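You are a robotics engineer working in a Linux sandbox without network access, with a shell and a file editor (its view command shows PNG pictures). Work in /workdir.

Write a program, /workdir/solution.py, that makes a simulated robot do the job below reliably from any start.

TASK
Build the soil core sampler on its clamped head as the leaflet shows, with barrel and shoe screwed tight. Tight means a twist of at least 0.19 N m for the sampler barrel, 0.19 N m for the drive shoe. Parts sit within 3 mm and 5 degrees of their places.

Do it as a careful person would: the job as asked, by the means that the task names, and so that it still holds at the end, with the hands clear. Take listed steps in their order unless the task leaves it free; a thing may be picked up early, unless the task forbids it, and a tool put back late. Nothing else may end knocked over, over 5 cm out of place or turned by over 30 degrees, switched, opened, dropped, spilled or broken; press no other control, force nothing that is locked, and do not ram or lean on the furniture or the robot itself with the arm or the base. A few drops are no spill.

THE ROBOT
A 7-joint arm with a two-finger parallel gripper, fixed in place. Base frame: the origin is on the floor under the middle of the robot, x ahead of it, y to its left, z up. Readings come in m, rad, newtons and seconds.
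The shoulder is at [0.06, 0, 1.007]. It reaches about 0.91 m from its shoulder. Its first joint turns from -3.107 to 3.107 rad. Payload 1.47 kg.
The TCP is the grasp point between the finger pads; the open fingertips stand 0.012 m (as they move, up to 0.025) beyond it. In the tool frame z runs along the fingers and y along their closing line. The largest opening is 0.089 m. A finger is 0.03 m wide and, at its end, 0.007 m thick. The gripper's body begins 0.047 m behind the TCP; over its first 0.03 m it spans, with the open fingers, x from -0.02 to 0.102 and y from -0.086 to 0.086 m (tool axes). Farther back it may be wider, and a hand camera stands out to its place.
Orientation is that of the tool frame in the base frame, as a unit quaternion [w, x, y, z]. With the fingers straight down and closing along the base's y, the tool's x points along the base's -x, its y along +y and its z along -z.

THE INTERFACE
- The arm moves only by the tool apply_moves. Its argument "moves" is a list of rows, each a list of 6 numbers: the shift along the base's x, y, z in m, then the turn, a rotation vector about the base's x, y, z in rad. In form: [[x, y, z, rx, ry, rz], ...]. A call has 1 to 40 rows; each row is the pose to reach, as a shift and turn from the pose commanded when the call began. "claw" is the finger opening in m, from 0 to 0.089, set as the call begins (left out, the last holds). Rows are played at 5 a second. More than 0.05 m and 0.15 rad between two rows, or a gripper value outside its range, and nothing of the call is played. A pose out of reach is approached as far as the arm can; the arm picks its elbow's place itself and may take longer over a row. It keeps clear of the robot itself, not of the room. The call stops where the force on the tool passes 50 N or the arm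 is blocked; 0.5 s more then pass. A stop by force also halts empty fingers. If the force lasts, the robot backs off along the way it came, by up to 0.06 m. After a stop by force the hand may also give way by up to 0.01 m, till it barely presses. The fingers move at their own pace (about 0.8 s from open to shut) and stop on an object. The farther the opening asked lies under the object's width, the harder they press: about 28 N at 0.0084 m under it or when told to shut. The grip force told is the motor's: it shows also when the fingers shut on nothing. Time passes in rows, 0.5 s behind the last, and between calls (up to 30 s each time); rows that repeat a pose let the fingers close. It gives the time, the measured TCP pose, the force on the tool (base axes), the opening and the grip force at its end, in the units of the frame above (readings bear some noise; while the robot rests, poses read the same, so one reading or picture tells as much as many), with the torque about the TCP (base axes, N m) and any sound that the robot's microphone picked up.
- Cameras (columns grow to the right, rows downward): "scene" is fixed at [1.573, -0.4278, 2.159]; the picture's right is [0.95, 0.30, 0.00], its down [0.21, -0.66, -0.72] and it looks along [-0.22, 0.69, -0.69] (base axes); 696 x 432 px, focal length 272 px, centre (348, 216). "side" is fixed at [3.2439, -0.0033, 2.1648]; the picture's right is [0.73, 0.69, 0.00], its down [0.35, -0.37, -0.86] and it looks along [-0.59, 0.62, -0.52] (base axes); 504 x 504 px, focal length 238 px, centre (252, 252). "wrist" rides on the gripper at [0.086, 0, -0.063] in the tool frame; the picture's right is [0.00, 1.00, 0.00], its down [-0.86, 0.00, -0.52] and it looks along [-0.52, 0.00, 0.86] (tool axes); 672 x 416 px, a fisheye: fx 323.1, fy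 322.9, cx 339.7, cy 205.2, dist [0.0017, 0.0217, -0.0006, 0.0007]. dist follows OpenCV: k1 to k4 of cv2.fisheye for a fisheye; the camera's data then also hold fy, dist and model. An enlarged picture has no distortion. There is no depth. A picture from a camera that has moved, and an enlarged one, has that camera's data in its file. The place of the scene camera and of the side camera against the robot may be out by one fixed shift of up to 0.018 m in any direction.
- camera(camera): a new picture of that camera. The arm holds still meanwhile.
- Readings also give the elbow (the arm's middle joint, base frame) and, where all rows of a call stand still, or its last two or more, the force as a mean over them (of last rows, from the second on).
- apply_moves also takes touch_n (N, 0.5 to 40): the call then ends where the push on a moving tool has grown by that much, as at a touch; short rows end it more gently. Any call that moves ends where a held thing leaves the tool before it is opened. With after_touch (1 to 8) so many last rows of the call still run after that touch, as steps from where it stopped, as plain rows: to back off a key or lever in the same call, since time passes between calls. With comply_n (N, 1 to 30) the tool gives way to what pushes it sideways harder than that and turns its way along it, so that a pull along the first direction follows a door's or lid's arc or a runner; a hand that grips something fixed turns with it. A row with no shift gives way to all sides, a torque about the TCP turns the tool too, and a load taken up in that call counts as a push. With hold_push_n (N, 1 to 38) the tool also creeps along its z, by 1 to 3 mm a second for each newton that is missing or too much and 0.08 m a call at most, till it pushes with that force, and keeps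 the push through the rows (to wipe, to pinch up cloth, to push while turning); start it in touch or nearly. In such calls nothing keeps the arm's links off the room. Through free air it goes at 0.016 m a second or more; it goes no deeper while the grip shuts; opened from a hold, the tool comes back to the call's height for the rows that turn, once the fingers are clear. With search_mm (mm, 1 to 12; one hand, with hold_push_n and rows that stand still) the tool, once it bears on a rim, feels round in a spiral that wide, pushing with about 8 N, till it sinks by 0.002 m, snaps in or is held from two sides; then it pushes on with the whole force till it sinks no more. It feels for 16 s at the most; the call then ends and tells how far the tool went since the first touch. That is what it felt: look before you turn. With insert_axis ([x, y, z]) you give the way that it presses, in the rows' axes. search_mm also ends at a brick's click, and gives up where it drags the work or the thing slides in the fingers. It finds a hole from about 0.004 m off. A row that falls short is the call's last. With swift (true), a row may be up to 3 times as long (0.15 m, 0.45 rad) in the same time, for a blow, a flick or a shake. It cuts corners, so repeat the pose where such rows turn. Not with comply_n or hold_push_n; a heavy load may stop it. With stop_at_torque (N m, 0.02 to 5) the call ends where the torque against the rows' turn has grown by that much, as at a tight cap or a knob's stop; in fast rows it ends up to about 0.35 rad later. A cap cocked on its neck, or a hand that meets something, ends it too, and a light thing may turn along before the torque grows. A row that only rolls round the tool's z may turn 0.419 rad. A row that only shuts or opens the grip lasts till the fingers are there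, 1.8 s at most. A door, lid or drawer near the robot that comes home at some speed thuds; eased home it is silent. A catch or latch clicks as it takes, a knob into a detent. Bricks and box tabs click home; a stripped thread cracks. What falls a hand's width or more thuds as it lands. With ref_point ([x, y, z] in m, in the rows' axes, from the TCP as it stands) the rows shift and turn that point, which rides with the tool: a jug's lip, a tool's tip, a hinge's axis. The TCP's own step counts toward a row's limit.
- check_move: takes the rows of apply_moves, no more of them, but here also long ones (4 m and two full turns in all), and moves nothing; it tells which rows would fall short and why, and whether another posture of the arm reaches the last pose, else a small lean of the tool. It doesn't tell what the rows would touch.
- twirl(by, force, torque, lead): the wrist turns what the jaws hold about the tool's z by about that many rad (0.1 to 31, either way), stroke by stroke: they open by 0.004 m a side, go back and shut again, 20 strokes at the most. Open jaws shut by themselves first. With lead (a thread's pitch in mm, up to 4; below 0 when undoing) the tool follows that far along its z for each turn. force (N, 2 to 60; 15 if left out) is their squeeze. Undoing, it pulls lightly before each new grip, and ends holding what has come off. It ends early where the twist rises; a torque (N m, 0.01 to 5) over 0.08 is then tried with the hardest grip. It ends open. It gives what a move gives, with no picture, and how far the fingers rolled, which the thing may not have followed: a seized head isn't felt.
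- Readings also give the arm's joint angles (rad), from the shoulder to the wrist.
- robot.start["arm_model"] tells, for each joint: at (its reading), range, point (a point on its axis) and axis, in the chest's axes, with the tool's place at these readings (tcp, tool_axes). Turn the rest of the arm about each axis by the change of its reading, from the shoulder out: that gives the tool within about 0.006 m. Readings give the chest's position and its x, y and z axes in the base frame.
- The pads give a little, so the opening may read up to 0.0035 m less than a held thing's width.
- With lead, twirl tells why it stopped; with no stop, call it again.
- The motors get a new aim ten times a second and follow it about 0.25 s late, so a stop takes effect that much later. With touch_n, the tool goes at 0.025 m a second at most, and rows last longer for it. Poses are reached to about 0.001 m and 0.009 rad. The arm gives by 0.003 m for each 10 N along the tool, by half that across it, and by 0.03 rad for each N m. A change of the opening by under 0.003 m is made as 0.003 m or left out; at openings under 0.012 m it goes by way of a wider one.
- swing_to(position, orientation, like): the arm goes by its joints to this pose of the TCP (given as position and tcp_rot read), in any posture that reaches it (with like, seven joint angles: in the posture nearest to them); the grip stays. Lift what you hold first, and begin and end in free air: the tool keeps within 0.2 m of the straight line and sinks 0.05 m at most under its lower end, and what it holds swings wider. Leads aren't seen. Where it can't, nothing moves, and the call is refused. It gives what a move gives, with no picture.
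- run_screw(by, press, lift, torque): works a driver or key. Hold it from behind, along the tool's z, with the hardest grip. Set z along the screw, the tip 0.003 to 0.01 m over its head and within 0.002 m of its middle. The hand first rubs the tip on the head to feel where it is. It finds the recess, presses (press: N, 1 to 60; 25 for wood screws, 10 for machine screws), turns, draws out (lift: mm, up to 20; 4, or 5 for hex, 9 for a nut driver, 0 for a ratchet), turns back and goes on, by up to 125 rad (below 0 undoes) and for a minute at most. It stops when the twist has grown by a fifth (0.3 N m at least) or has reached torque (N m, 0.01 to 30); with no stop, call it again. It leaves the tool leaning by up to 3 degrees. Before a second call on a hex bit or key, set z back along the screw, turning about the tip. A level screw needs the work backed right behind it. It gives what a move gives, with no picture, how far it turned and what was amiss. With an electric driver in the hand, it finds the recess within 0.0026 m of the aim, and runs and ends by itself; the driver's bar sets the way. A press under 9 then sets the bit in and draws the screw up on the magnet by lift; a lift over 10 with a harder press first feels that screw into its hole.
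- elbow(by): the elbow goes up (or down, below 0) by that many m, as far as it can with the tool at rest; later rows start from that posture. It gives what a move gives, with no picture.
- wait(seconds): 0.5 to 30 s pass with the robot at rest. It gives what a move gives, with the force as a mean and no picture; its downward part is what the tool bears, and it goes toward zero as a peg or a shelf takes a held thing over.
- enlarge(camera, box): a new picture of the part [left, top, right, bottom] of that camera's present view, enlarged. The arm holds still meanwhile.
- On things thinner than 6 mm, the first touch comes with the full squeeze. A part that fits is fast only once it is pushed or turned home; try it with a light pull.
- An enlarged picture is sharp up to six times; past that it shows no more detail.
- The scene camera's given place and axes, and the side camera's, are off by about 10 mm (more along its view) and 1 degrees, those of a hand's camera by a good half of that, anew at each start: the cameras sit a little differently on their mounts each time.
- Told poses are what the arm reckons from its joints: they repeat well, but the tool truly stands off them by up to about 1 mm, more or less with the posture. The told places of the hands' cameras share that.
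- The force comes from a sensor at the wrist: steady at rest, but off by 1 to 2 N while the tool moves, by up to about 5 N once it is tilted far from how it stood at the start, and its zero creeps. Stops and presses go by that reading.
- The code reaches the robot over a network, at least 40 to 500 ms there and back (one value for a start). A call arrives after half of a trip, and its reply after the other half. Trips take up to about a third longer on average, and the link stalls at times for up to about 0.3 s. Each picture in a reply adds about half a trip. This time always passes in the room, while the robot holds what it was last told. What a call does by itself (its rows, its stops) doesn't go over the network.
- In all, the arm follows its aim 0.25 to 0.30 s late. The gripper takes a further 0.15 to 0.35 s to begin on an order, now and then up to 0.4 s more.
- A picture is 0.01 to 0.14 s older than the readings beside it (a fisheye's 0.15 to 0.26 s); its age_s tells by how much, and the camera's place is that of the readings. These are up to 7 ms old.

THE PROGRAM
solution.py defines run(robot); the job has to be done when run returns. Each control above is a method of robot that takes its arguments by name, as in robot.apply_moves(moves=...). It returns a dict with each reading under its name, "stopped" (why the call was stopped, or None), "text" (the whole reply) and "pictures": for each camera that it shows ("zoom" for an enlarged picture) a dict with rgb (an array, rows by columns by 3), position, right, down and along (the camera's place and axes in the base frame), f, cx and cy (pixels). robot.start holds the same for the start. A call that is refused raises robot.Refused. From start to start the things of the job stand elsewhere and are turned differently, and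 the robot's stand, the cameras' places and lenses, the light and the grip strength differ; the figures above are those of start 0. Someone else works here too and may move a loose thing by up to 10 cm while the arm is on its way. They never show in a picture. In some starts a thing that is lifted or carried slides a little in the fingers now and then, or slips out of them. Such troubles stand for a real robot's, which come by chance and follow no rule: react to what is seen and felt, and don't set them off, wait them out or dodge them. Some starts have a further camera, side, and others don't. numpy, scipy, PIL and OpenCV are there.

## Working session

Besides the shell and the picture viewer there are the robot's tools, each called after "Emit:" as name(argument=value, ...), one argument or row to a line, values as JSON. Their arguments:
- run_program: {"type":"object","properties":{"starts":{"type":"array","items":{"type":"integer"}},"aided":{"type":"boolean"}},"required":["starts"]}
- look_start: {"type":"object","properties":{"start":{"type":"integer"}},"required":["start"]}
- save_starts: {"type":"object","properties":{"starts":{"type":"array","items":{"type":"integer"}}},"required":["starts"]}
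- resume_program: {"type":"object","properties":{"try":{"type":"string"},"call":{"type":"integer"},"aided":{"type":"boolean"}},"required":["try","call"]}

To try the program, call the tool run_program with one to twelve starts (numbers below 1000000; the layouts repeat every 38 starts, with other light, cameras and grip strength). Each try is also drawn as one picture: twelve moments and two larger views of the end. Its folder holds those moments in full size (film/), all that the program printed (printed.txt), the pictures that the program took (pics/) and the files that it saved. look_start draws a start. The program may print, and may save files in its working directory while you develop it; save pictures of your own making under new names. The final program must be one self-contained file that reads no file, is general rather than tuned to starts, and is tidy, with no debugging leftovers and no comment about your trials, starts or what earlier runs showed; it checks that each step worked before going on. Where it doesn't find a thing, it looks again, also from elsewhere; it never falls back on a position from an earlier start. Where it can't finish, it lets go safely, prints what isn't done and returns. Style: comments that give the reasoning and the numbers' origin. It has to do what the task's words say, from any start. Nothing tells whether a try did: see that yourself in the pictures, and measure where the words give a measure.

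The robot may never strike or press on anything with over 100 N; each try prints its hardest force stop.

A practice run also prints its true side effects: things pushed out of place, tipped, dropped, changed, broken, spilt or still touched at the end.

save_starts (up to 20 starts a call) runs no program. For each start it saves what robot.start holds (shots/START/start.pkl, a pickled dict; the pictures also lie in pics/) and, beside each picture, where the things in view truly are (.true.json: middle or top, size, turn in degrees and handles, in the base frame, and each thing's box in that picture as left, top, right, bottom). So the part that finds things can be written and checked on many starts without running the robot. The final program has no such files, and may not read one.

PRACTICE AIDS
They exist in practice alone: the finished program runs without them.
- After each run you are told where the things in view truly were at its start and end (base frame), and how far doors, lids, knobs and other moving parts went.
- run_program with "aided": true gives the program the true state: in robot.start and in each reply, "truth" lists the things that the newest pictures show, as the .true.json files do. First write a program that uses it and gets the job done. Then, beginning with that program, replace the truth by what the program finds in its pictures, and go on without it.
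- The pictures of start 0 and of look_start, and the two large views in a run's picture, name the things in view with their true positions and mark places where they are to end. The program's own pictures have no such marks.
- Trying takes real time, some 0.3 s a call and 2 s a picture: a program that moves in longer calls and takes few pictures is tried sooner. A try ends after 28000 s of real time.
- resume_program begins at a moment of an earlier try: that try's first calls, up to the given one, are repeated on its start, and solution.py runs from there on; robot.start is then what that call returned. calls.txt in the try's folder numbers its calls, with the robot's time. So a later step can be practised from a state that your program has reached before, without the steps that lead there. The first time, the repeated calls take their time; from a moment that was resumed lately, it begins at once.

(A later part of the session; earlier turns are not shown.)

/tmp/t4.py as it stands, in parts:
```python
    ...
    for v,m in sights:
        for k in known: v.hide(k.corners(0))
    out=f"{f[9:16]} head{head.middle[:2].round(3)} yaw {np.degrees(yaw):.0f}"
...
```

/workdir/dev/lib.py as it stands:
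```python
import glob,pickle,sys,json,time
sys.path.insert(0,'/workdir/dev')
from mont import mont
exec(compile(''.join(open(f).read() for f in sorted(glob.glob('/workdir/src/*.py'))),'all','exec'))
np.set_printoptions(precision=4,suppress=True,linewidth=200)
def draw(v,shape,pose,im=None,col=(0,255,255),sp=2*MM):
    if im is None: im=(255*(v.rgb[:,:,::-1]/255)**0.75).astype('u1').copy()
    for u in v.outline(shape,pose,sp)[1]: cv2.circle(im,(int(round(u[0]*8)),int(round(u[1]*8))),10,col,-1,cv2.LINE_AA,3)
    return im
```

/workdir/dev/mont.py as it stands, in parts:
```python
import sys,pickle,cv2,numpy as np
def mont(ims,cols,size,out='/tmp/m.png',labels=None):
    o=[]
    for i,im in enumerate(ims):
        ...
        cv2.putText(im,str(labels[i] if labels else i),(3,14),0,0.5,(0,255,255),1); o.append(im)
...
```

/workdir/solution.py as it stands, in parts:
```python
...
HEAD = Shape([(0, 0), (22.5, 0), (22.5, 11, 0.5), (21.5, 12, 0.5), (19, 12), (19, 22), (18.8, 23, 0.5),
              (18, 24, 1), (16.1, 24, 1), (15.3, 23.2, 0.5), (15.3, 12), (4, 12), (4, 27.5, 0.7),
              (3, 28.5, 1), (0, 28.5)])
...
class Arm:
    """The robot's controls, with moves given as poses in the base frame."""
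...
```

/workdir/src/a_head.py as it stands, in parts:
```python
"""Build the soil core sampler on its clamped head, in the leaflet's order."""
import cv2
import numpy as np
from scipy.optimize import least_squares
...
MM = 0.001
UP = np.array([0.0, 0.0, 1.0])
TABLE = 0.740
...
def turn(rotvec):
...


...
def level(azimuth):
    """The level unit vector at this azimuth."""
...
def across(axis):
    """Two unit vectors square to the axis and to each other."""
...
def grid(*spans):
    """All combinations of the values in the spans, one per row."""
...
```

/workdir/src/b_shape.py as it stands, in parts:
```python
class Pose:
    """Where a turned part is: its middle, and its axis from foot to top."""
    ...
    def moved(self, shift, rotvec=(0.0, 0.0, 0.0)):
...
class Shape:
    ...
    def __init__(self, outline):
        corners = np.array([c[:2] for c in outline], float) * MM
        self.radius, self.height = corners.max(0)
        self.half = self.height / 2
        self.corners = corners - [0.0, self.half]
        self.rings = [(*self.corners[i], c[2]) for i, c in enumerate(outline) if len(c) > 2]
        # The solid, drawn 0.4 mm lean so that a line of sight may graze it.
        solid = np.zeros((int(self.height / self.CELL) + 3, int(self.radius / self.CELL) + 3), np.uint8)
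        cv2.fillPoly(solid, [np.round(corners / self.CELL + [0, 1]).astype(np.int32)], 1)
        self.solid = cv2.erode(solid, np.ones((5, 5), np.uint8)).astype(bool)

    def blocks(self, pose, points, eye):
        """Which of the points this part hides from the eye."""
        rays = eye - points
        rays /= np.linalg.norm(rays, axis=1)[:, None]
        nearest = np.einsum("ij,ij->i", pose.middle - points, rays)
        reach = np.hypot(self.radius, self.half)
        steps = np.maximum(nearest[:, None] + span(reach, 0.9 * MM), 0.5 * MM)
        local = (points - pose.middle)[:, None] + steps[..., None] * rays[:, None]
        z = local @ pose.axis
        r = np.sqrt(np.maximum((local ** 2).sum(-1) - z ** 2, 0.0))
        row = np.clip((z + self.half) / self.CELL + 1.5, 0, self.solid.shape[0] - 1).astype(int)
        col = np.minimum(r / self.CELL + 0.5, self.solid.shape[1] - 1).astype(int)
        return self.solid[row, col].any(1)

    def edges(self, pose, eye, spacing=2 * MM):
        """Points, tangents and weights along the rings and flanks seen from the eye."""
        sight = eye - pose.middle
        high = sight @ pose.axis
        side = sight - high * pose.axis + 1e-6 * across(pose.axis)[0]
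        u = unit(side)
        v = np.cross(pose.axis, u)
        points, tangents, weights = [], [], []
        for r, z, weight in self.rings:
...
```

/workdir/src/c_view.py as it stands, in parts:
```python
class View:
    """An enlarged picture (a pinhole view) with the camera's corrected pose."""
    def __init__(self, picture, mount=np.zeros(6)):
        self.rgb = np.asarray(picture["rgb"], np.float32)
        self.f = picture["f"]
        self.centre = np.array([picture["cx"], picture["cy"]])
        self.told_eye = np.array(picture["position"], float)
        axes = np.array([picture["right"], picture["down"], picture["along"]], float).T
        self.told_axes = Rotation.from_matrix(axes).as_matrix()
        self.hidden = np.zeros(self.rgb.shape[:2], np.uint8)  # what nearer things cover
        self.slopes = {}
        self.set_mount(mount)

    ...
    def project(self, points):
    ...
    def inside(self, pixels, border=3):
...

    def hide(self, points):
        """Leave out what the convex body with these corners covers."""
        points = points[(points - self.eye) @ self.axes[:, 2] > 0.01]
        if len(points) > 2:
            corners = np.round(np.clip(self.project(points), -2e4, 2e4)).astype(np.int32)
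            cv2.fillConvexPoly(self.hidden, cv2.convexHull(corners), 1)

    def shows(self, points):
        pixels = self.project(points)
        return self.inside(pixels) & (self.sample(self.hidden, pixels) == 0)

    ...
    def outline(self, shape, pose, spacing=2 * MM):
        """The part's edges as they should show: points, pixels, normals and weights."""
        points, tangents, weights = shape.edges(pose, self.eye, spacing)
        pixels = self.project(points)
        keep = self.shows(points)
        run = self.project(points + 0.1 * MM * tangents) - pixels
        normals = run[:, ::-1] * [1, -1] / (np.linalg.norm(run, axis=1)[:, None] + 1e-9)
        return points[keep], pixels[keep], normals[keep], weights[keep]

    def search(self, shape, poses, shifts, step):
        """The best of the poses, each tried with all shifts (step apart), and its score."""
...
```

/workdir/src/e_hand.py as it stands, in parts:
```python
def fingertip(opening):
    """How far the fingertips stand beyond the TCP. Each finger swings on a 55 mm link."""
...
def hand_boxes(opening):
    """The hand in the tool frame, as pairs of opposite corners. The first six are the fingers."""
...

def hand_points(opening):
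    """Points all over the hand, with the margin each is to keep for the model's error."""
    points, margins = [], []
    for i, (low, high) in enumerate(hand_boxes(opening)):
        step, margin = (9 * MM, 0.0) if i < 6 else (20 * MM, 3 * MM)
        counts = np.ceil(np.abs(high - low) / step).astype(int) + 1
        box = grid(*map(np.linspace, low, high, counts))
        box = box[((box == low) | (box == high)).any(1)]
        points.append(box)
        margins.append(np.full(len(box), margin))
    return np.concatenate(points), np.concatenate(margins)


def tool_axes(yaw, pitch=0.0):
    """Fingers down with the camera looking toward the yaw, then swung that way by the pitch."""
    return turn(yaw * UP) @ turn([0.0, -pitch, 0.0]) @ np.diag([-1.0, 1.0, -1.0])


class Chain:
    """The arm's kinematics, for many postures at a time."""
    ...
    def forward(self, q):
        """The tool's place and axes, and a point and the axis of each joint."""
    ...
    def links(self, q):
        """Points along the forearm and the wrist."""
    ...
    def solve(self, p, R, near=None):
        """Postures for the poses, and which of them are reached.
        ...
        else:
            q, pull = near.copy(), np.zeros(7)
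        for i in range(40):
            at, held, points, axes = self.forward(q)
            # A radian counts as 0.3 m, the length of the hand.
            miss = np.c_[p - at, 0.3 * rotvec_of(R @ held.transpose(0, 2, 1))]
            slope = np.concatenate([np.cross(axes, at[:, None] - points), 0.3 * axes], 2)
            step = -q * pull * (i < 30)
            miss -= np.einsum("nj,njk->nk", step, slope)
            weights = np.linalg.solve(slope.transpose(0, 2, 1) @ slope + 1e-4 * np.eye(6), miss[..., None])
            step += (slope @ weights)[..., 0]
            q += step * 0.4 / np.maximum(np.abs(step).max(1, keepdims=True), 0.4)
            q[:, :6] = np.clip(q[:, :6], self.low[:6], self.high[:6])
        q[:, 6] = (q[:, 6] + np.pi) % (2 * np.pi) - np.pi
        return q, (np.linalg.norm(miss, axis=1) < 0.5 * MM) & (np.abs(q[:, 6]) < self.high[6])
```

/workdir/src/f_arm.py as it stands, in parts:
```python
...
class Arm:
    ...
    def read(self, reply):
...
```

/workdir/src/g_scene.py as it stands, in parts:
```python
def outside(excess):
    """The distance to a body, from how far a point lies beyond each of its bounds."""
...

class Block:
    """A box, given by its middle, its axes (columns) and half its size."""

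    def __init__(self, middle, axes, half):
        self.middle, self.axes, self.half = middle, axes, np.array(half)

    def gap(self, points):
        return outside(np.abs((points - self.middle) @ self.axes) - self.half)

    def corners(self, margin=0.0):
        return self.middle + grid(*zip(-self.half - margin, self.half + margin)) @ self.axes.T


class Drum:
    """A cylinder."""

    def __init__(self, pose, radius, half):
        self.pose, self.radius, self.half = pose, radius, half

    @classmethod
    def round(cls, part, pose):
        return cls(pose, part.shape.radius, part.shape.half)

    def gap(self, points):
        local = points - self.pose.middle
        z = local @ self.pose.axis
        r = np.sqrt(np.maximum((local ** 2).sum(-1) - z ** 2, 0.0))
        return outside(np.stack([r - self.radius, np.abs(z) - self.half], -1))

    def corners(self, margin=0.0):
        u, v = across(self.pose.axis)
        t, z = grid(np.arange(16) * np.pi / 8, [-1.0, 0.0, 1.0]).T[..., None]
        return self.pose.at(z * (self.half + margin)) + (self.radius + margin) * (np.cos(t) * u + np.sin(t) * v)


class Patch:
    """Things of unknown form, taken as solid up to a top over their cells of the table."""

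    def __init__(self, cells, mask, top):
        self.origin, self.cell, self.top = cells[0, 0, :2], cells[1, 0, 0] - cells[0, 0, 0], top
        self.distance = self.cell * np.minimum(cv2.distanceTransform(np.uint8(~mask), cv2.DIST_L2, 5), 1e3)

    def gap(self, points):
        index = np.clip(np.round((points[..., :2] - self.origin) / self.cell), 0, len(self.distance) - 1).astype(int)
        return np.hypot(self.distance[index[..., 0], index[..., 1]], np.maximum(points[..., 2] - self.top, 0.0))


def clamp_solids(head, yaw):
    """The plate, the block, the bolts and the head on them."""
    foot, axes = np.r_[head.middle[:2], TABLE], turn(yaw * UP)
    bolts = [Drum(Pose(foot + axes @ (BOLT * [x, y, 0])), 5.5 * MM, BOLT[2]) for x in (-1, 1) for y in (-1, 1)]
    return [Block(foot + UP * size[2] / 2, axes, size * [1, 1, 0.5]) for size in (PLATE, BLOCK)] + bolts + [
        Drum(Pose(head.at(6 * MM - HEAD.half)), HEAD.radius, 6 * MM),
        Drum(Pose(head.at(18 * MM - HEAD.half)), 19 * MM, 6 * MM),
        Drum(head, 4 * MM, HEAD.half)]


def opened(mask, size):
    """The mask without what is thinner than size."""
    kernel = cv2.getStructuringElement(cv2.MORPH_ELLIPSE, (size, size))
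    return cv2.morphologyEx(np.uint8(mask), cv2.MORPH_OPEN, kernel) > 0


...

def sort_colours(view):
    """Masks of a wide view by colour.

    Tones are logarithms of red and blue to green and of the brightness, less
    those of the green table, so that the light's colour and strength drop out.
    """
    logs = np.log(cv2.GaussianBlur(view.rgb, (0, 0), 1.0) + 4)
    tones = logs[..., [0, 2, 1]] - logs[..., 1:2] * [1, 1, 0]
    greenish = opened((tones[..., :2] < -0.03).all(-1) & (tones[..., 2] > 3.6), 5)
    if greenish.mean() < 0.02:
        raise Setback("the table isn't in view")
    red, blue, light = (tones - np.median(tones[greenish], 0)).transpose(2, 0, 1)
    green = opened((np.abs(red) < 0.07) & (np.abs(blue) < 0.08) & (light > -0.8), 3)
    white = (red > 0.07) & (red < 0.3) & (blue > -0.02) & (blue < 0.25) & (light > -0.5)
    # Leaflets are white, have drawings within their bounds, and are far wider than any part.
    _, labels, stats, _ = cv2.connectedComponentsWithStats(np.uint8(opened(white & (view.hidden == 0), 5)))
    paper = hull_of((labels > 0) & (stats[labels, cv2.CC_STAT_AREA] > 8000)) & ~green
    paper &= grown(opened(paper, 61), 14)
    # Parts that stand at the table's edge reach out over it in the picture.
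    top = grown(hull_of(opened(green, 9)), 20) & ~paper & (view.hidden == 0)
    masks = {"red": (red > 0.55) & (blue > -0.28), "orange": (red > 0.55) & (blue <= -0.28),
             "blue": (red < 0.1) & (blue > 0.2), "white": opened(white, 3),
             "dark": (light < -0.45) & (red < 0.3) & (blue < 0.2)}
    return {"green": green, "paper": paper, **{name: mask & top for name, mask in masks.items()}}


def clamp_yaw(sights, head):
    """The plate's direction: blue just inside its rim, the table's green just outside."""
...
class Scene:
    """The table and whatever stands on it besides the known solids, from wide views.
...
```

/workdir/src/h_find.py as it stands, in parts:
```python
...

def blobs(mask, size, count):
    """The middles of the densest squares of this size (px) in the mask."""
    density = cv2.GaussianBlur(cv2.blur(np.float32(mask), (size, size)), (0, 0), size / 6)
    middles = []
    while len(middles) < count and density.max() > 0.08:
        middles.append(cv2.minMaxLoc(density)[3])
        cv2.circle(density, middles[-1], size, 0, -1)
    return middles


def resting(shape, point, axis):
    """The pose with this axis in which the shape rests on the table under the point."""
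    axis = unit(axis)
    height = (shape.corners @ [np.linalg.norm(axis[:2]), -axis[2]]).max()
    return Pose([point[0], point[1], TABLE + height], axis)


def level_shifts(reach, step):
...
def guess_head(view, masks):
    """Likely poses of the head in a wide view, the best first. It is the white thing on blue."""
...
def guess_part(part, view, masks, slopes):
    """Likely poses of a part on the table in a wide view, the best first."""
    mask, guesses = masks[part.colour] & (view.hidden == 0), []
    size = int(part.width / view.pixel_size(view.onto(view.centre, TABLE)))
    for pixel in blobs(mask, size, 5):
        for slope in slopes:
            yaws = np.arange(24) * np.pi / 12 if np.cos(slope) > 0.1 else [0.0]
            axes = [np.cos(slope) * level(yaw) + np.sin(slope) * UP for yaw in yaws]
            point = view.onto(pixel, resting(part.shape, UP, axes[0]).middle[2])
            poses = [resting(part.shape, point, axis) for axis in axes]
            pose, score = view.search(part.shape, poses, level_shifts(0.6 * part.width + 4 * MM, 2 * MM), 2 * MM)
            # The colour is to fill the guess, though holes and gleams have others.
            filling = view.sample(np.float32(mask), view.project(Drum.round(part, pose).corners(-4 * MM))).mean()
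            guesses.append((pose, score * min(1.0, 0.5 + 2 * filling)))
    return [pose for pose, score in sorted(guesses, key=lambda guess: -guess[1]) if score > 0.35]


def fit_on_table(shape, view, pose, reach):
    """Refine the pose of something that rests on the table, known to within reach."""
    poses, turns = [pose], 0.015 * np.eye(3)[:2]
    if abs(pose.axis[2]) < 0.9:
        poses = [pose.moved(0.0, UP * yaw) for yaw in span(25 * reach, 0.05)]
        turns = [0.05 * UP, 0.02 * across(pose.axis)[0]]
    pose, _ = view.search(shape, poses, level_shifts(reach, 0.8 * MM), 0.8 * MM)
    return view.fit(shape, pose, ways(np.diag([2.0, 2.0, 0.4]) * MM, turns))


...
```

View /tmp/m.png

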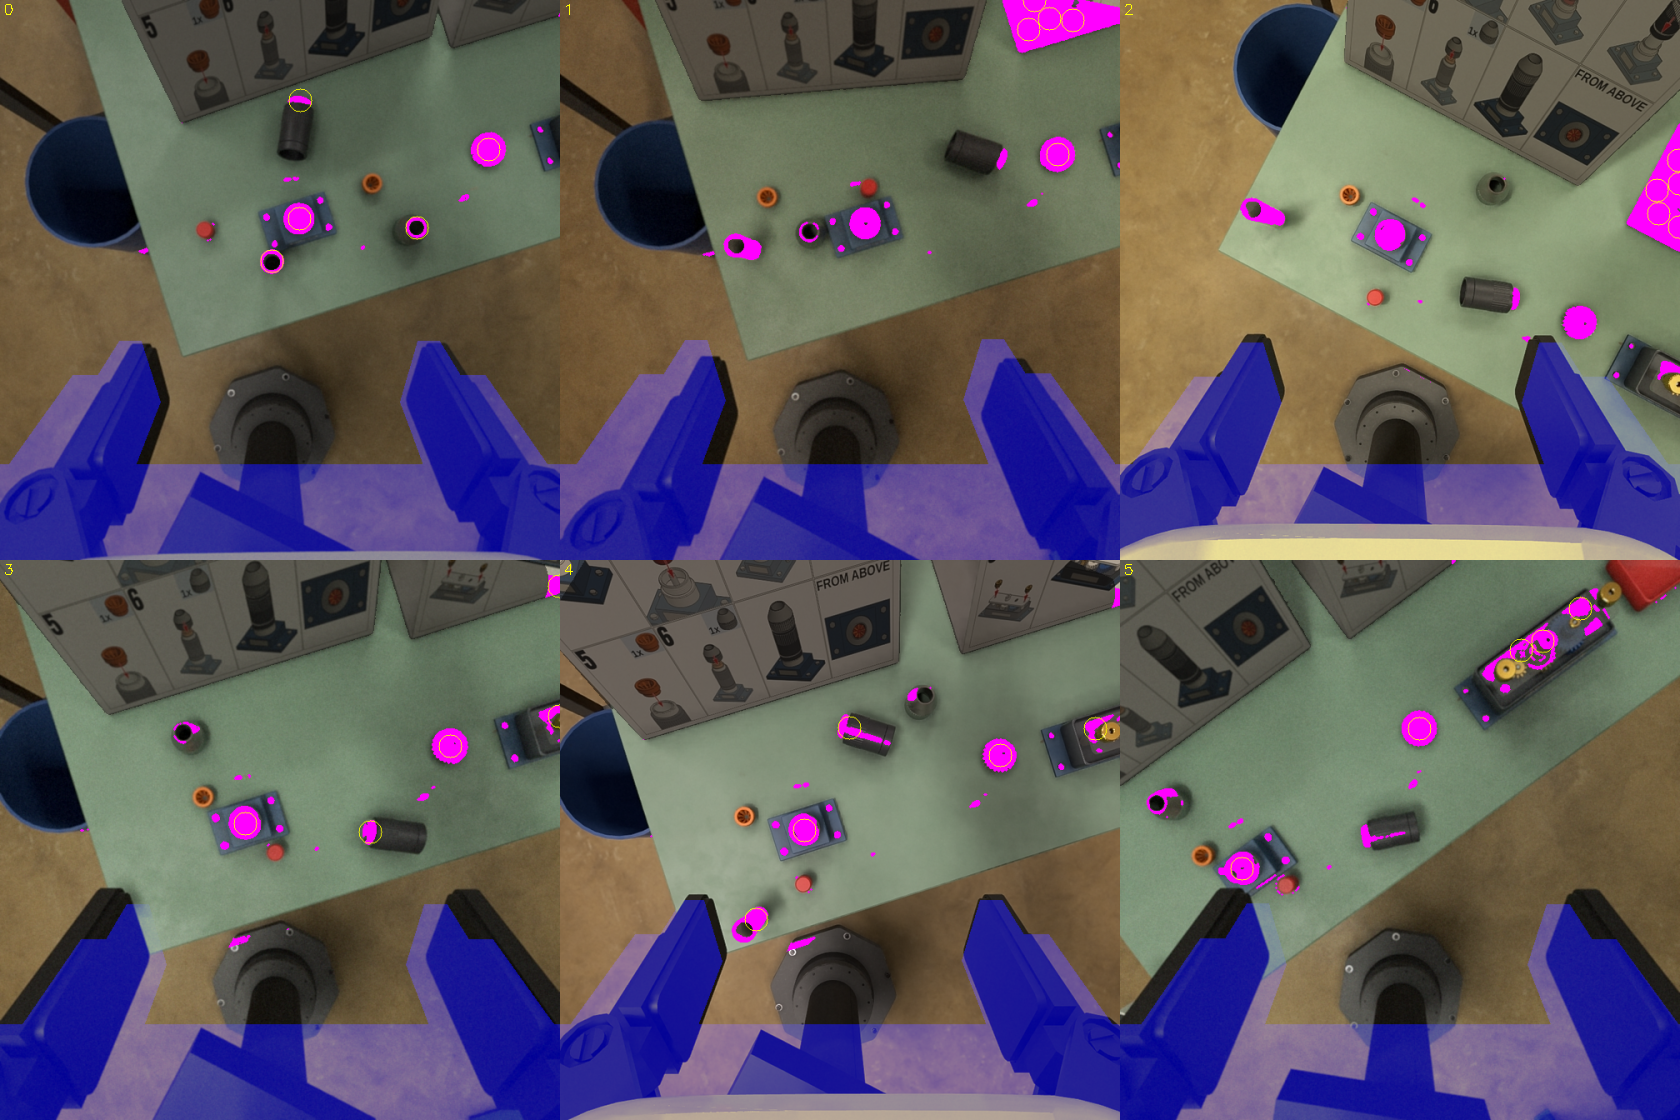

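```bash
cd /workdir; python3 - <<'E'
s=open('src/g_scene.py').read()
s=s.replace("cv2.CC_STAT_AREA] > 8000","cv2.CC_STAT_AREA] > 4000")
old=s[s.index("def opened("):s.index("def sort_colours")]
s=s.replace(old,"")
open('src/g_scene.py','w').write(s)
a=open('src/a_head.py').read()
open('src/a_head.py','w').write(a+old)
s=open('src/c_view.py').read()
old=s[s.index("    def hide(self"):s.index("    def shows(")]
s=s.replace(old,'''    def silhouette(self, corners):
        """The mask of what the convex body with these corners covers."""
        mask = np.zeros(self.hidden.shape, np.uint8)
        corners = corners[(corners - self.eye) @ self.axes[:, 2] > 0.01]
        if len(corners) > 2:
            pixels = np.round(np.clip(self.project(corners), -2e4, 2e4)).astype(np.int32)
            cv2.fillConvexPoly(mask, cv2.convexHull(pixels), 1)
        return mask

    def hide(self, corners):
        self.hidden |= self.silhouette(corners)

''')
open('src/c_view.py','w').write(s)
s=open('src/h_find.py').read()
old=s[s.index("def blobs("):s.index("def resting(")]
s=s.replace(old,'''def blobs(mask, size, count):
    """The middles of the spots of this size (px) where the mask is denser than round them."""
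    mask = np.float32(mask)
    density = cv2.GaussianBlur(cv2.blur(mask, (size, size)) - cv2.blur(mask, (3 * size, 3 * size)), (0, 0), size / 6)
    middles = []
    while len(middles) < count and density.max() > 0.08:
        middles.append(cv2.minMaxLoc(density)[3])
        cv2.circle(density, middles[-1], size, 0, -1)
    return middles


''')
old=s[s.index("            # The colour is to fill"):s.index("def fit_on_table")]
s=s.replace(old,'''            # The part's colour is to fill the guess and to end with it.
            body, halo = (view.silhouette(Drum.round(part, pose).corners(m)) > 0 for m in (0.0, 8 * MM))
            if body.any():
                guesses.append((pose, score + 0.5 * (mask[body].mean() - mask[halo & ~body].mean())))
    best = []
    for pose, score in sorted(guesses, key=lambda guess: -guess[1]):
        if score > 0.6 and not any(np.linalg.norm(pose.middle - other.middle) < 8 * MM
                                   and abs(pose.axis @ other.axis) > 0.97 for other in best):
            best.append(pose)
    return best


''').replace("blobs(mask, size, 5)","blobs(mask, size, 8)")
open('src/h_find.py','w').write(s)
s=open('/tmp/t4.py').read()
s=s.replace("for k in known: v.hide(k.corners(0))","for k in known[-3:]: v.hide(k.corners(0))")
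open('/tmp/t4.py','w').write(s)
E
python3 /tmp/t4.py
```

```text
start38 head[0.623 0.267] yaw 134 | barr 0/2 0/2 0/2 | shoe 0/2 0/1 0/2 | line 0/1 0/1 0/1 | pist 0/2 0/2 0/1 | catc 0/1 0/1 0/1 slabs 1 9.7 0.1
start40 head[0.528 0.294] yaw 135 | barr 1/2 0/5 0/2 | shoe 0/1 0/1 0/2 | line 0/2 0/2 0/2 | pist 0/1 0/2 0/4 | catc 0/1 0/1 0/1 slabs 1 9.9 0.1
start42 head[0.626 0.266] yaw 134 | barr 0/3 0/4 0/2 | shoe 0/2 0/1 0/1 | line 0/1 0/2 0/1 | pist 0/1 0/2 0/2 | catc 0/1 0/1 0/1 slabs 1 9.7 0.1
start43 head[0.532 0.309] yaw 132 | barr 2/5 0/4 0/1 | shoe 0/1 0/1 0/1 | line -/0(0.27) -/1(0.38) 0/1 | pist 0/1 0/2 0/1 | catc 0/1 0/1 0/1 slabs 3 10.0 0.1
start47 head[0.589 0.236] yaw 134 | barr 0/1 0/5 0/1 | shoe 0/2 0/2 0/1 | line 0/1 0/1 0/1 | pist 0/1 0/2 -/0 | catc 0/1 0/1 0/1 slabs 2 10.0 0.1
start52 head[0.595 0.156] yaw 135 | barr 0/1 0/2 0/1 | shoe 0/1 0/1 0/1 | line 0/2 0/1 0/1 | pist 0/1 0/1 0/1 | catc 0/1 0/1 0/1 slabs 2 10.0 0.1
start53 head[0.52  0.302] yaw 135 | barr 1/3 0/5 0/2 | shoe 0/1 0/1 0/1 | line 0/1 -/1(0.00) 0/1 | pist 0/1 -/2 0/1 | catc 0/1 0/1 0/1 slabs 4 9.7 0.2
start56 head[0.632 0.341] yaw 137 | barr 1/4 0/2 0/2 | shoe 0/4 0/1 0/2 | line 0/1 0/2 0/1 | pist 0/1 0/1 0/2 | catc 0/1 0/1 0/1 slabs 1 8.9 0.1
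start61 head[0.553 0.116] yaw 132 | barr 0/1 0/3 -/0 | shoe 0/2 0/2 0/1 | line 0/3 0/2 0/2(0.87) | pist 0/1 0/1 0/1 | catc 0/1 0/1 0/1 slabs 2 10.0 0.1
start66 head[0.551 0.339] yaw 135 | barr 0/4 0/4 0/1 | shoe 0/1 0/1 0/2 | line 0/1 -/1(0.00) 0/2 | pist 0/1 0/3 0/1 | catc 0/1 0/1 0/1 slabs 2 10.1 0.1
start67 head[0.582 0.294] yaw 89 | barr 0/3 0/2 0/2 | shoe 0/1 0/1 0/2 | line 0/1 0/2 0/2 | pist 0/1 -/1 0/1 | catc 0/1 0/1 0/1 slabs 2 9.8 0.1
start71 head[0.622 0.256] yaw 134 | barr 0/3 0/4 0/1 | shoe 0/2 0/1 0/2 | line 0/1 0/1 0/1 | pist 0/2 0/2 0/1 | catc 0/1 0/1 0/1 slabs 1 9.8 0.1
```

```bash
cd /workdir; python3 - <<'E'
s=open('src/h_find.py').read()
s=s.replace('''            if body.any():
''','''            if view.shows(Drum.round(part, pose).corners()).mean() > 0.6:
''')
open('src/h_find.py','w').write(s)
E
cat > src/i_plan.py <<'E'
HOVER = 0.06  # how far back along the fingers the hand looks before it goes in


class Stance:
    """A pose of the tool, the posture for it, and how awkward it is."""

    def __init__(self, cost, p, R, q):
        self.cost, self.p, self.R, self.q = cost, p, R, q


def holds(part):
    """The ways to have the part in the hand, as (cost, its pose in the tool frame), the best first."""
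    result, (points, margins) = [], hand_points(part.opening)
    for rank, (height, depth) in enumerate(part.grips):
        for slant, aside in grid(np.radians(np.arange(-180, 180, 10)), [0.0, -7 * MM, 7 * MM]):
            axis = -np.array([np.sin(slant), 0.0, np.cos(slant)])
            gripped = np.array([aside, 0.0, fingertip(part.width) - depth])
            held = Pose(gripped + (part.shape.half - height) * axis, axis)
            if (Drum.round(part, held).gap(points) - margins).min() > 2 * MM:
                # Fingers along the axis centre a part best. The barrel has to be turned up in any case.
                skew = 0.0 if part is BARREL else 1.5 * abs(slant)
                result.append((skew + 0.7 * rank + 100 * abs(aside), held))
    return sorted(result, key=lambda hold: hold[0])


class Planner:
    """Finds poses and ways in which the hand and the arm keep clear of the solids."""

    def __init__(self, chain, solids):
        self.chain, self.solids = chain, solids
        self.base = Drum(Pose(chain.shoulder - 0.1 * UP), 0.075, 0.17)

    def gaps(self, p, R, points, margins):
        """For each pose, the least distance of the points from each solid."""
        gaps = np.ones((len(p), len(self.solids) + 1))
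        world = p[:, None] + points @ R.transpose(0, 2, 1)
        for i, solid in enumerate(self.solids + [self.base]):
            if solid.gap(p).min() < 0.2:  # no point of the hand is farther than that from the TCP
                gaps[:, i] = (solid.gap(world) - margins).min(1)
        return gaps

    def link_gap(self, q):
        points = self.chain.links(q)
        return np.min([solid.gap(points).min(1) for solid in self.solids], 0) - self.chain.LINK_RADIUS

    def stances(self, p, R, hand, rise=0.0, room=MM):
        """Those of the poses that can be taken, from behind or from as high as rise, the best first."""
        if not len(p):
            return []
        q, good = self.chain.solve(p, R)
        # A stretched or folded elbow and a bent-back wrist leave no room to adjust.
        cost = (3 * np.maximum(1.2 - q[:, 3], 0) ** 2 + 5 * np.maximum(q[:, 3] - 2.6, 0) ** 2
                + 3 * np.maximum(q[:, 5] - 1.9, 0) ** 2 + 2 * np.maximum(np.abs(q[:, 6]) - 2.6, 0)
                + 0.05 * q[:, 4] ** 2 + 0.03 * q[:, 6] ** 2 + 0.5 * np.arccos(np.clip(-R[:, 2, 2], -1, 1)) ** 2)
        good &= (q[:, 3] > 0.7) & (q[:, 5] < 2.5)
        for back, up in ((0.0, 0.0), (HOVER / 2, 0.0), (HOVER, 0.0), (0.0, rise)):
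            if not good.any():
                return []
            p, R, q, cost = p[good], R[good], q[good], cost[good]
            at = p - back * R[..., 2] + up * UP
            gaps = self.gaps(at, R, *hand)
            there, good = self.chain.solve(at, R, q) if back or up else (q, True)
            good = good & (gaps.min(1) > room) & (self.link_gap(there) > 0.01) & (np.abs(there - q).max(1) < 0.9)
            cost = cost + 0.7 * np.exp(-np.maximum(gaps, 0.0) / (6 * MM)).sum(1) * (up == 0.0)
        return [Stance(cost[i], p[i], R[i], q[i]) for i in np.argsort(cost) if good[i]]

    def handlings(self, part, held, pose, rise=0.03):
        """The stances that have the held part at the pose. They differ by a spin about its axis."""
        in_tool, in_base = (np.column_stack([*across(axis), axis]) for axis in (held.axis, pose.axis))
        R = in_base @ turn(np.arange(24)[:, None] * np.pi / 12 * UP) @ in_tool.T
        R = R[R[:, 2, 2] < 0.2]
        points, margins = hand_points(part.opening, part.width)
        p = pose.middle - R @ held.middle
        above = (p[:, 2:] + R[:, 2] @ points.T).min(1) > TABLE
        return self.stances(p[above], R[above], (points, margins), rise)

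    def fittings(self, part, held, head):
        """The stances that put the held part on the head, at least far enough for it to stay."""
        foot = part.rest if part.screwed else max(part.rest, part.entry - 5 * MM)
        return self.handlings(part, held, standing(part, head, foot), part.entry + LOOK - foot)

    def direct(self, part, pose, head, fittings):
        """The best (cost, hold, stance) to pick the part up with and fit it, or None.

        fittings keeps what was worked out for each hold.
        """
        best = None
        for i, (cost, held) in enumerate(HOLDS[part]):
            if best and cost > best[0] - 0.3:
                break
            picks = self.handlings(part, held, pose) if fittings.get(i, True) else []
            if picks and i not in fittings:
                fittings[i] = self.fittings(part, held, head)
            for pick in picks[:6]:
                for fitting in fittings[i][:8]:
                    total = cost + 1.5 * pick.cost + fitting.cost + 0.05 * np.abs(pick.q - fitting.q).sum()
                    if not best or total < best[0]:
                        best = (total, held, pick)
        return best

    def rests(self, part, spots):
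        """Poses on the table to put the part down in: in the open and at an easy reach."""
        room = np.min([solid.gap(spots + 0.01 * UP) for solid in self.solids if solid.gap(spots).max() > MM], 0)
        merit = np.minimum(room, 0.1) - 0.4 * np.abs(np.linalg.norm((spots - self.chain.shoulder)[:, :2], axis=1) - 0.52)
        axes = [UP] + [level(yaw) for yaw in np.arange(12) * np.pi / 6]
        for _ in range(3):
            spot = spots[np.argmax(np.where(room > part.shape.half + 0.025, merit, -np.inf))]
            merit[np.linalg.norm(spots - spot, axis=1) < 0.08] = -1.0
            yield [resting(part.shape, spot, axis).moved(MM * UP) for axis in axes]

    def two_step(self, part, pose, head, spots, fittings, held=None):
        """The best (cost, hold, stance to pick, pose to put down in) after which the part can be fitted, or None."""
        firsts = [(0.0, held, None)]
        if held is None:
            picks = [(cost, held, self.handlings(part, held, pose)[:1]) for cost, held in HOLDS[part]]
            firsts = sorted([(cost / 3 + pick[0].cost, held, pick[0]) for cost, held, pick in picks if pick],
                            key=lambda first: first[0])[:20]
        for rests in self.rests(part, spots):
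            plans = []
            for rest in rests:
                puts = [(cost + put.cost, held, pick) for cost, held, pick in firsts
                        for put in self.handlings(part, held, rest)[:1]]
                then = puts and self.direct(part, rest, head, fittings)
                if then:
                    cost, held, pick = min(puts, key=lambda put: put[0])
                    plans.append((cost + then[0], held, pick, rest))
            if plans:
                return min(plans, key=lambda plan: plan[0])
        return None

    def route(self, start, goal, hand):
        """Postures that lead from one to the other: straight if that is clear, else over the top."""
        ends, R, _, _ = self.chain.forward(np.array([start, goal]))
        need = min(12 * MM, 0.7 * self.gaps(ends, R, *hand).min())
        legs = max(np.linalg.norm(ends[1] - ends[0]) / 0.15, np.abs(goal - start)[:6].max() / 0.7, 1)
        for top in [None] + list(ends[:, 2].max() + np.arange(0.0, 0.3, 0.03)):
            q = np.linspace(start, goal, int(np.ceil(legs)) + 1)
            p = np.linspace(*ends, len(q))
            if top is not None:
                p[:, 2] = top
            q = np.vstack([start, self.chain.solve(p, self.chain.forward(q)[1], q)[0], goal])
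            between = np.concatenate([np.linspace(a, b, int(np.abs(b - a).max() / 0.04) + 2) for a, b in zip(q, q[1:])])
            p, R, _, _ = self.chain.forward(between)
            if self.gaps(p, R, *hand).min() >= need - MM and self.link_gap(between).min() > 0.0:
                return [b for a, b in zip(q, q[1:]) if np.abs(b - a).max() > 0.005]
        return None


def standing(part, head, foot):
    """The part upright on the head's axis, with its foot at this height."""
    return Pose([*head.middle[:2], foot + part.shape.half])


LOOK = 0.035  # a held part hangs this high over its entry while the camera looks past it
HOLDS = {part: holds(part) for part in PARTS}


E
python3 - <<'E'
s=open('/workdir/src/e_hand.py').read()
old=s[s.index("def hand_points("):s.index("def tool_axes")]
s=s.replace(old,'''@functools.lru_cache
def hand_points(opening, shut=None):
    """Points all over the hand, with the margin each is to keep for the model's error.

    With shut, the fingertips are there a second time, at that opening.
    """
    boxes = [(box, i < 6) for i, box in enumerate(hand_boxes(opening))]
    if shut is not None:
        boxes += [(box, True) for box in hand_boxes(shut)[[0, 3]]]
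    points, margins = [], []
    for (low, high), is_finger in boxes:
        counts = np.ceil(np.abs(high - low) / (0.01 if is_finger else 0.022) - 1e-6).astype(int) + 1
        box = grid(*map(np.linspace, low, high, counts))
        points.append(box[((box == low) | (box == high)).any(1)])
        margins.append(np.full(len(points[-1]), 0.0 if is_finger else 3 * MM))
    return np.concatenate(points), np.concatenate(margins)


''')
open('/workdir/src/e_hand.py','w').write(s)
s=open('/workdir/src/a_head.py').read()
s=s.replace("import cv2\n","import functools\n\nimport cv2\n")
open('/workdir/src/a_head.py','w').write(s)
E
cat > /tmp/t6.py <<'E'
import time; t0=time.time()
exec(open('/workdir/dev/lib.py').read())
print('load',time.time()-t0,{p.name:len(h) for p,h in HOLDS.items()},len(hand_points(0.04,0.03)[0]))
F=sorted(glob.glob('runs/013_*/shots.pkl')); chain=Chain(pickle.load(open('shots/0/start.pkl','rb')))
def sl(h): return int(round(np.degrees(np.arctan2(-h.axis[0],-h.axis[2]))))
for f in F:
    S=pickle.load(open(f,'rb')); sights=[]
    for i in (0,3,4):
        s=S[i]; v=View(s['pic'])
        for low,high in hand_boxes(0.089)[:6]: v.hide(s['p']+grid(*zip(low,high))@s['R'].T)
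        v.hidden[int(.83*672):]=1
        sights.append((v,sort_colours(v)))
    v,m=sights[0]; head=guess_head(v,m)[0]; yaw=clamp_yaw(sights,head)
    T={t['name']:t for i in (0,3,4) for t in S[i]['truth']}
    loose={}
    for part in PARTS:
        t=T[part.name]; c=Pose(t['centre'],level(np.radians(t['yaw'])) if t['tilt']>45 else UP)
        r=[v.search(part.shape,[c],level_shifts(.014,.001),.002) for v,m in sights]
        loose[part]=r[0][0] if r[0][1]>0.55 else max(r,key=lambda x:x[1])[0]
    clamp=clamp_solids(head,yaw)
    sc=Scene(sights,head.middle,clamp+[Drum.round(p,x) for p,x in loose.items()])
    out=f[9:16]; built=[]
    for part in PARTS:
        t0=time.time(); pose=loose.pop(part)
        pl=Planner(chain,sc.solids+clamp+built+[Drum.round(p,x) for p,x in loose.items()]); fit={}
        b=pl.direct(part,pose,head,fit)
        out+=' | '+part.name.split()[1][:4]
        if b: out+=f" {b[0]:.1f} sl{sl(b[1])} j4={b[2].q[3]:.1f}"
        if not b or b[0]>6:
            b=pl.two_step(part,pose,head,sc.spots,fit); out+=' TWO '+(f"{b[0]:.1f} sl{sl(b[1])} {b[3].middle.round(2)} {b[3].axis.round(1)}" if b else 'none')
        out+=f" {time.time()-t0:.1f}s"
        built.append(Drum.round(part,standing(part,head,part.seat)))
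    print(out)
E
python3 /tmp/t6.py
```

```text
load 0.4156968593597412 {'ejector piston': 324, 'core liner': 295, 'sampler barrel': 414, 'core catcher': 324, 'drive shoe': 324} 616
start38 | pist 0.3 sl0 j4=1.6 0.2s | line 0.1 sl0 j4=1.9 0.2s | barr TWO 2.3 sl-110 [0.46 0.33 0.76] [0.9 0.5 0. ] 59.7s | catc 1.2 sl0 j4=1.0 1.7s | shoe 1.4 sl0 j4=1.4 2.5s
start40 | pist 0.4 sl0 j4=2.1 0.3s | line 0.0 sl0 j4=1.9 0.2s | barr 1.9 sl60 j4=2.0 9.0s | catc 3.6 sl10 j4=1.4 4.3s | shoe 1.5 sl0 j4=2.4 2.8s
start42 | pist 0.8 sl-10 j4=1.2 0.4s | line 0.3 sl0 j4=1.0 0.2s | barr 4.0 sl-90 j4=0.7 5.7s | catc 1.4 sl0 j4=2.0 3.2s | shoe 1.5 sl0 j4=1.1 2.4s
start43 | pist 1.2 sl0 j4=2.1 1.9s | line 0.1 sl0 j4=2.2 0.2s | barr 2.0 sl-70 j4=1.8 11.3s | catc 2.2 sl10 j4=1.3 4.5s | shoe 2.0 sl-10 j4=1.3 4.7s
start47 | pist 0.5 sl0 j4=2.2 0.2s | line 0.1 sl0 j4=1.9 0.2s | barr 2.0 sl-70 j4=1.5 12.0s | catc 4.0 sl-10 j4=2.3 6.1s | shoe 1.5 sl0 j4=1.1 2.4s
start52 | pist 0.3 sl0 j4=1.7 0.2s | line 0.1 sl0 j4=1.4 0.2s | barr 2.4 sl-60 j4=2.1 11.6s | catc 1.1 sl0 j4=1.4 1.9s | shoe 1.5 sl0 j4=1.2 2.9s
start53 | pist 0.4 sl0 j4=2.3 0.2s | line 0.1 sl0 j4=2.4 0.2s | barr 2.5 sl-90 j4=1.0 11.2s | catc 1.3 sl0 j4=1.7 1.8s | shoe 2.6 sl-10 j4=0.8 4.2s
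start56 | pist 0.3 sl0 j4=1.1 0.2s | line 0.1 sl0 j4=2.0 0.2s | barr 2.1 sl60 j4=1.6 9.3s | catc 5.0 sl-20 j4=0.8 3.2s | shoe 2.1 sl0 j4=0.8 4.8s
start61 | pist 0.4 sl0 j4=2.5 0.2s | line 0.1 sl0 j4=1.9 0.2s | barr 2.0 sl-70 j4=1.7 12.0s | catc 1.1 sl0 j4=1.5 2.0s | shoe 1.4 sl0 j4=2.3 2.7s
start66 | pist 0.5 sl0 j4=1.3 0.2s | line 0.1 sl0 j4=1.1 0.2s | barr 2.0 sl-70 j4=2.2 12.2s | catc 2.2 sl10 j4=1.8 5.8s | shoe 1.9 sl0 j4=0.9 3.8s
start67 | pist 0.3 sl0 j4=2.1 0.2s | line 0.0 sl0 j4=1.3 0.2s | barr 2.3 sl60 j4=1.8 7.6s | catc 1.5 sl0 j4=1.2 3.3s | shoe 1.5 sl0 j4=1.1 2.9s
start71 | pist 1.4 sl0 j4=1.2 2.8s | line 0.0 sl0 j4=1.7 0.2s | barr 3.1 sl-90 j4=1.1 8.3s | catc 1.0 sl0 j4=1.2 1.5s | shoe 2.5 sl10 j4=1.7 4.8s
```

```bash
cd /workdir; python3 - <<'E'
s=open('src/b_shape.py').read()
old=s[s.index("        # The solid, drawn 0.4"):s.index("    def blocks(")]
s=s.replace(old,'''        solid = np.zeros((int(self.height / self.CELL) + 3, int(self.radius / self.CELL) + 3), np.uint8)
        cv2.fillPoly(solid, [np.round(corners / self.CELL + [0, 1]).astype(np.int32)], 1)
        self.distance = self.CELL * cv2.distanceTransform(1 - solid, cv2.DIST_L2, 5)
        # Its own edges are hidden by a core 0.4 mm leaner, so that a line of sight may graze it.
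        self.core = cv2.erode(solid, np.ones((5, 5), np.uint8)).astype(bool)

    def cells(self, pose, points):
        """The nearest cell of the cross-section for each point, and how far beyond the cells it lies."""
        local = points - pose.middle
        z = local @ pose.axis
        r = np.sqrt(np.maximum(np.einsum("...i,...i", local, local) - z ** 2, 0.0))
        row, col = (z + self.half) / self.CELL + 1, r / self.CELL
        near = np.clip(row, 0, self.core.shape[0] - 1), np.minimum(col, self.core.shape[1] - 1)
        return tuple((i + 0.5).astype(int) for i in near), self.CELL * np.hypot(row - near[0], col - near[1])

''')
old=s[s.index("        local = (points - pose.middle)[:, None]"):s.index("    def edges(")]
s=s.replace(old,'''        return self.core[self.cells(pose, points[:, None] + steps[..., None] * rays[:, None])[0]].any(1)

''')
open('src/b_shape.py','w').write(s)

s=open('src/g_scene.py').read()
old=s[:s.index("class Patch:")]
s=s.replace(old,'''class Block:
    """A box, given by its middle, its axes (columns) and half its size."""

    def __init__(self, middle, axes, half):
        self.middle, self.axes, self.half = middle, axes, np.array(half)

    def gap(self, points):
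        beyond = np.maximum(np.abs((points - self.middle) @ self.axes) - self.half, 0.0)
        return np.sqrt(np.einsum("...i,...i", beyond, beyond))

    def corners(self, margin=0.0):
        return self.middle + grid(*zip(-self.half - margin, self.half + margin)) @ self.axes.T


class Turned:
    """A turned shape at a pose."""

    def __init__(self, shape, pose):
        self.shape, self.pose = shape, pose

    def gap(self, points):
        cells, beyond = self.shape.cells(self.pose, points)
        return np.hypot(self.shape.distance[cells], beyond)

    def corners(self, margin=0.0):
        """Rings of points round its outside."""
        hull = cv2.convexHull(np.float32(self.shape.corners))[:, 0]
        r, z = (hull + margin * np.sign(hull))[hull[:, 0] > 0.45 * self.shape.radius].T[..., None, None]
        u, v = across(self.pose.axis)
        t = np.arange(16)[:, None] * np.pi / 8
        return (self.pose.at(z) + r * (np.cos(t) * u + np.sin(t) * v)).reshape(-1, 3)


''')
old=s[s.index("def clamp_solids"):s.index("def sort_colours")]
s=s.replace(old,'''def clamp_solids(head, yaw):
    """The plate, the block and the bolts under the head."""
    foot, axes = np.r_[head.middle[:2], TABLE], turn(yaw * UP)
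    bolts = [Block(foot + axes @ (BOLT * [x, y, 0.5]), axes, [5 * MM, 5 * MM, BOLT[2] / 2]) for x, y in grid([-1, 1], [-1, 1])]
    return [Block(foot + UP * size[2] / 2, axes, size * [1, 1, 0.5]) for size in (PLATE, BLOCK)] + bolts


''')
open('src/g_scene.py','w').write(s)

s=open('src/c_view.py').read()
s=s.replace("""# what nearer things cover
""","""# pixels to leave out
        self.covers = []  # solids that may stand in the way
""")
s=s.replace("""        keep = self.shows(points)
""","""        keep = self.shows(points)
        sights = points[:, None] + np.linspace(0.01, 0.6, 60)[:, None] * (self.eye - points)[:, None]
        for cover in self.covers:
            keep &= cover.gap(sights).min(1) > 0.1 * MM
""")
s=s.replace("""        pixels = self.project(points)
        return self.inside(pixels) & (self.sample""","""        pixels = self.project(points)
        return self.inside(pixels) & (self.sample""")
open('src/c_view.py','w').write(s)

s=open('src/h_find.py').read()
s=s.replace("Drum.round(part, pose)","Turned(part.shape, pose)")
open('src/h_find.py','w').write(s)

s=open('src/e_hand.py').read()
s=s.replace("""            miss -= np.einsum""","""            if near is not None and np.abs(miss).max() < 0.01 * MM or near is not None and i > 12:
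                break
            miss -= np.einsum""")
open('src/e_hand.py','w').write(s)

s=open('src/i_plan.py').read()
s=s.replace("Drum.round(part, held)","Turned(part.shape, held)")
s=s.replace("""        self.base = Drum(Pose(chain.shoulder - 0.1 * UP), 0.075, 0.17)""","""        self.base = Block(chain.shoulder - 0.1 * UP, np.eye(3), [0.07, 0.07, 0.17])""")
s=s.replace("if best and cost > best[0] - 0.3:","if best and cost > best[0] - 1.4:  # even the best stances add about that much")
s=s.replace("""        points, margins = hand_points(part.opening, part.width)
        p = pose.middle - R @ held.middle
        above = (p[:, 2:] + R[:, 2] @ points.T).min(1) > TABLE
        return self.stances(p[above], R[above], (points, margins), rise)
""","""        p = pose.middle - R @ held.middle
        # The camera has to see the part, so its line of sight counts as part of the hand.
        points, margins = hand_points(part.opening, part.width)
        sight = np.linspace([0.02, 0.0, 0.008], Arm.EYE, 10)
        hand = np.vstack([points, sight]), np.r_[margins, np.zeros(len(sight))]
        above = (p[:, 2:] + R[:, 2] @ points.T).min(1) > TABLE + MM
        return self.stances(p[above], R[above], hand, rise)
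""")
open('src/i_plan.py','w').write(s)
s=open('/tmp/t6.py').read()
s=s.replace("Drum.round(p,x)","Turned(p.shape,x)").replace("Drum.round(part,","Turned(part.shape,").replace("clamp=clamp_solids(head,yaw)","clamp=clamp_solids(head,yaw)+[Turned(HEAD,head)]")
open('/tmp/t6.py','w').write(s)
E
python3 /tmp/t6.py
```

```text
load 0.497638463973999 {'ejector piston': 324, 'core liner': 295, 'sampler barrel': 414, 'core catcher': 324, 'drive shoe': 324} 616
start38 | pist 0.3 sl0 j4=1.6 0.1s | line 0.1 sl0 j4=1.9 0.1s | barr TWO 2.4 sl-110 [0.46 0.33 0.76] [0.9 0.5 0. ] 14.4s | catc 1.3 sl0 j4=1.0 0.1s | shoe 1.1 sl0 j4=1.4 0.1s
start40 | pist 0.4 sl0 j4=2.1 0.1s | line 0.0 sl0 j4=1.9 0.1s | barr 2.5 sl40 j4=2.1 2.1s | catc 3.6 sl10 j4=1.4 1.6s | shoe 1.2 sl0 j4=2.4 0.1s
start42 | pist 0.7 sl-10 j4=1.2 0.1s | line 0.3 sl0 j4=1.0 0.1s | barr TWO 2.6 sl-100 [0.47 0.35 0.76] [0.9 0.5 0. ] 14.7s | catc 1.5 sl0 j4=2.0 0.1s | shoe 1.2 sl0 j4=1.1 0.1s
start43 | pist 1.5 sl0 j4=2.1 0.1s | line 0.1 sl0 j4=2.2 0.1s | barr 2.0 sl-70 j4=1.8 0.5s | catc 2.1 sl10 j4=1.3 0.2s | shoe 1.7 sl0 j4=0.9 0.2s
start47 | pist 0.5 sl0 j4=2.2 0.1s | line 0.1 sl0 j4=1.9 0.1s | barr 2.1 sl-70 j4=1.5 0.6s | catc 4.0 sl20 j4=2.3 2.5s | shoe 1.2 sl0 j4=1.1 0.1s
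start52 | pist 0.3 sl0 j4=1.7 0.1s | line 0.1 sl0 j4=1.4 0.1s | barr 2.5 sl-70 j4=2.1 2.5s | catc 1.1 sl0 j4=1.4 0.1s | shoe 1.2 sl0 j4=1.2 0.1s
start53 | pist 0.5 sl0 j4=2.3 0.1s | line 0.1 sl0 j4=2.4 0.1s | barr 2.8 sl-80 j4=0.9 1.8s | catc 1.3 sl0 j4=1.7 0.1s | shoe 2.4 sl-10 j4=0.8 0.6s
start56 | pist 0.3 sl0 j4=1.1 0.1s | line 0.1 sl0 j4=2.0 0.1s | barr 2.2 sl-70 j4=1.5 2.2s | catc 4.5 sl-20 j4=0.9 1.7s | shoe 1.8 sl0 j4=0.8 0.2s
start61 | pist 0.4 sl0 j4=2.5 0.1s | line 0.1 sl0 j4=1.9 0.1s | barr 2.1 sl-70 j4=1.7 0.6s | catc 1.1 sl0 j4=1.5 0.1s | shoe 1.1 sl0 j4=2.3 0.1s
start66 | pist 0.4 sl0 j4=1.3 0.1s | line 0.1 sl0 j4=1.1 0.1s | barr 2.1 sl-70 j4=2.2 0.6s | catc 2.1 sl10 j4=1.8 0.3s | shoe 1.7 sl0 j4=0.9 0.2s
start67 | pist 0.3 sl0 j4=2.1 0.1s | line 0.0 sl0 j4=1.3 0.1s | barr 2.8 sl-80 j4=2.0 3.4s | catc 1.6 sl0 j4=1.2 0.1s | shoe 1.3 sl0 j4=1.1 0.1s
start71 | pist 1.3 sl0 j4=1.2 0.1s | line 0.0 sl0 j4=1.7 0.1s | barr 3.2 sl-80 j4=1.1 3.0s | catc 1.1 sl0 j4=1.2 0.1s | shoe 2.3 sl10 j4=1.7 0.4s
```

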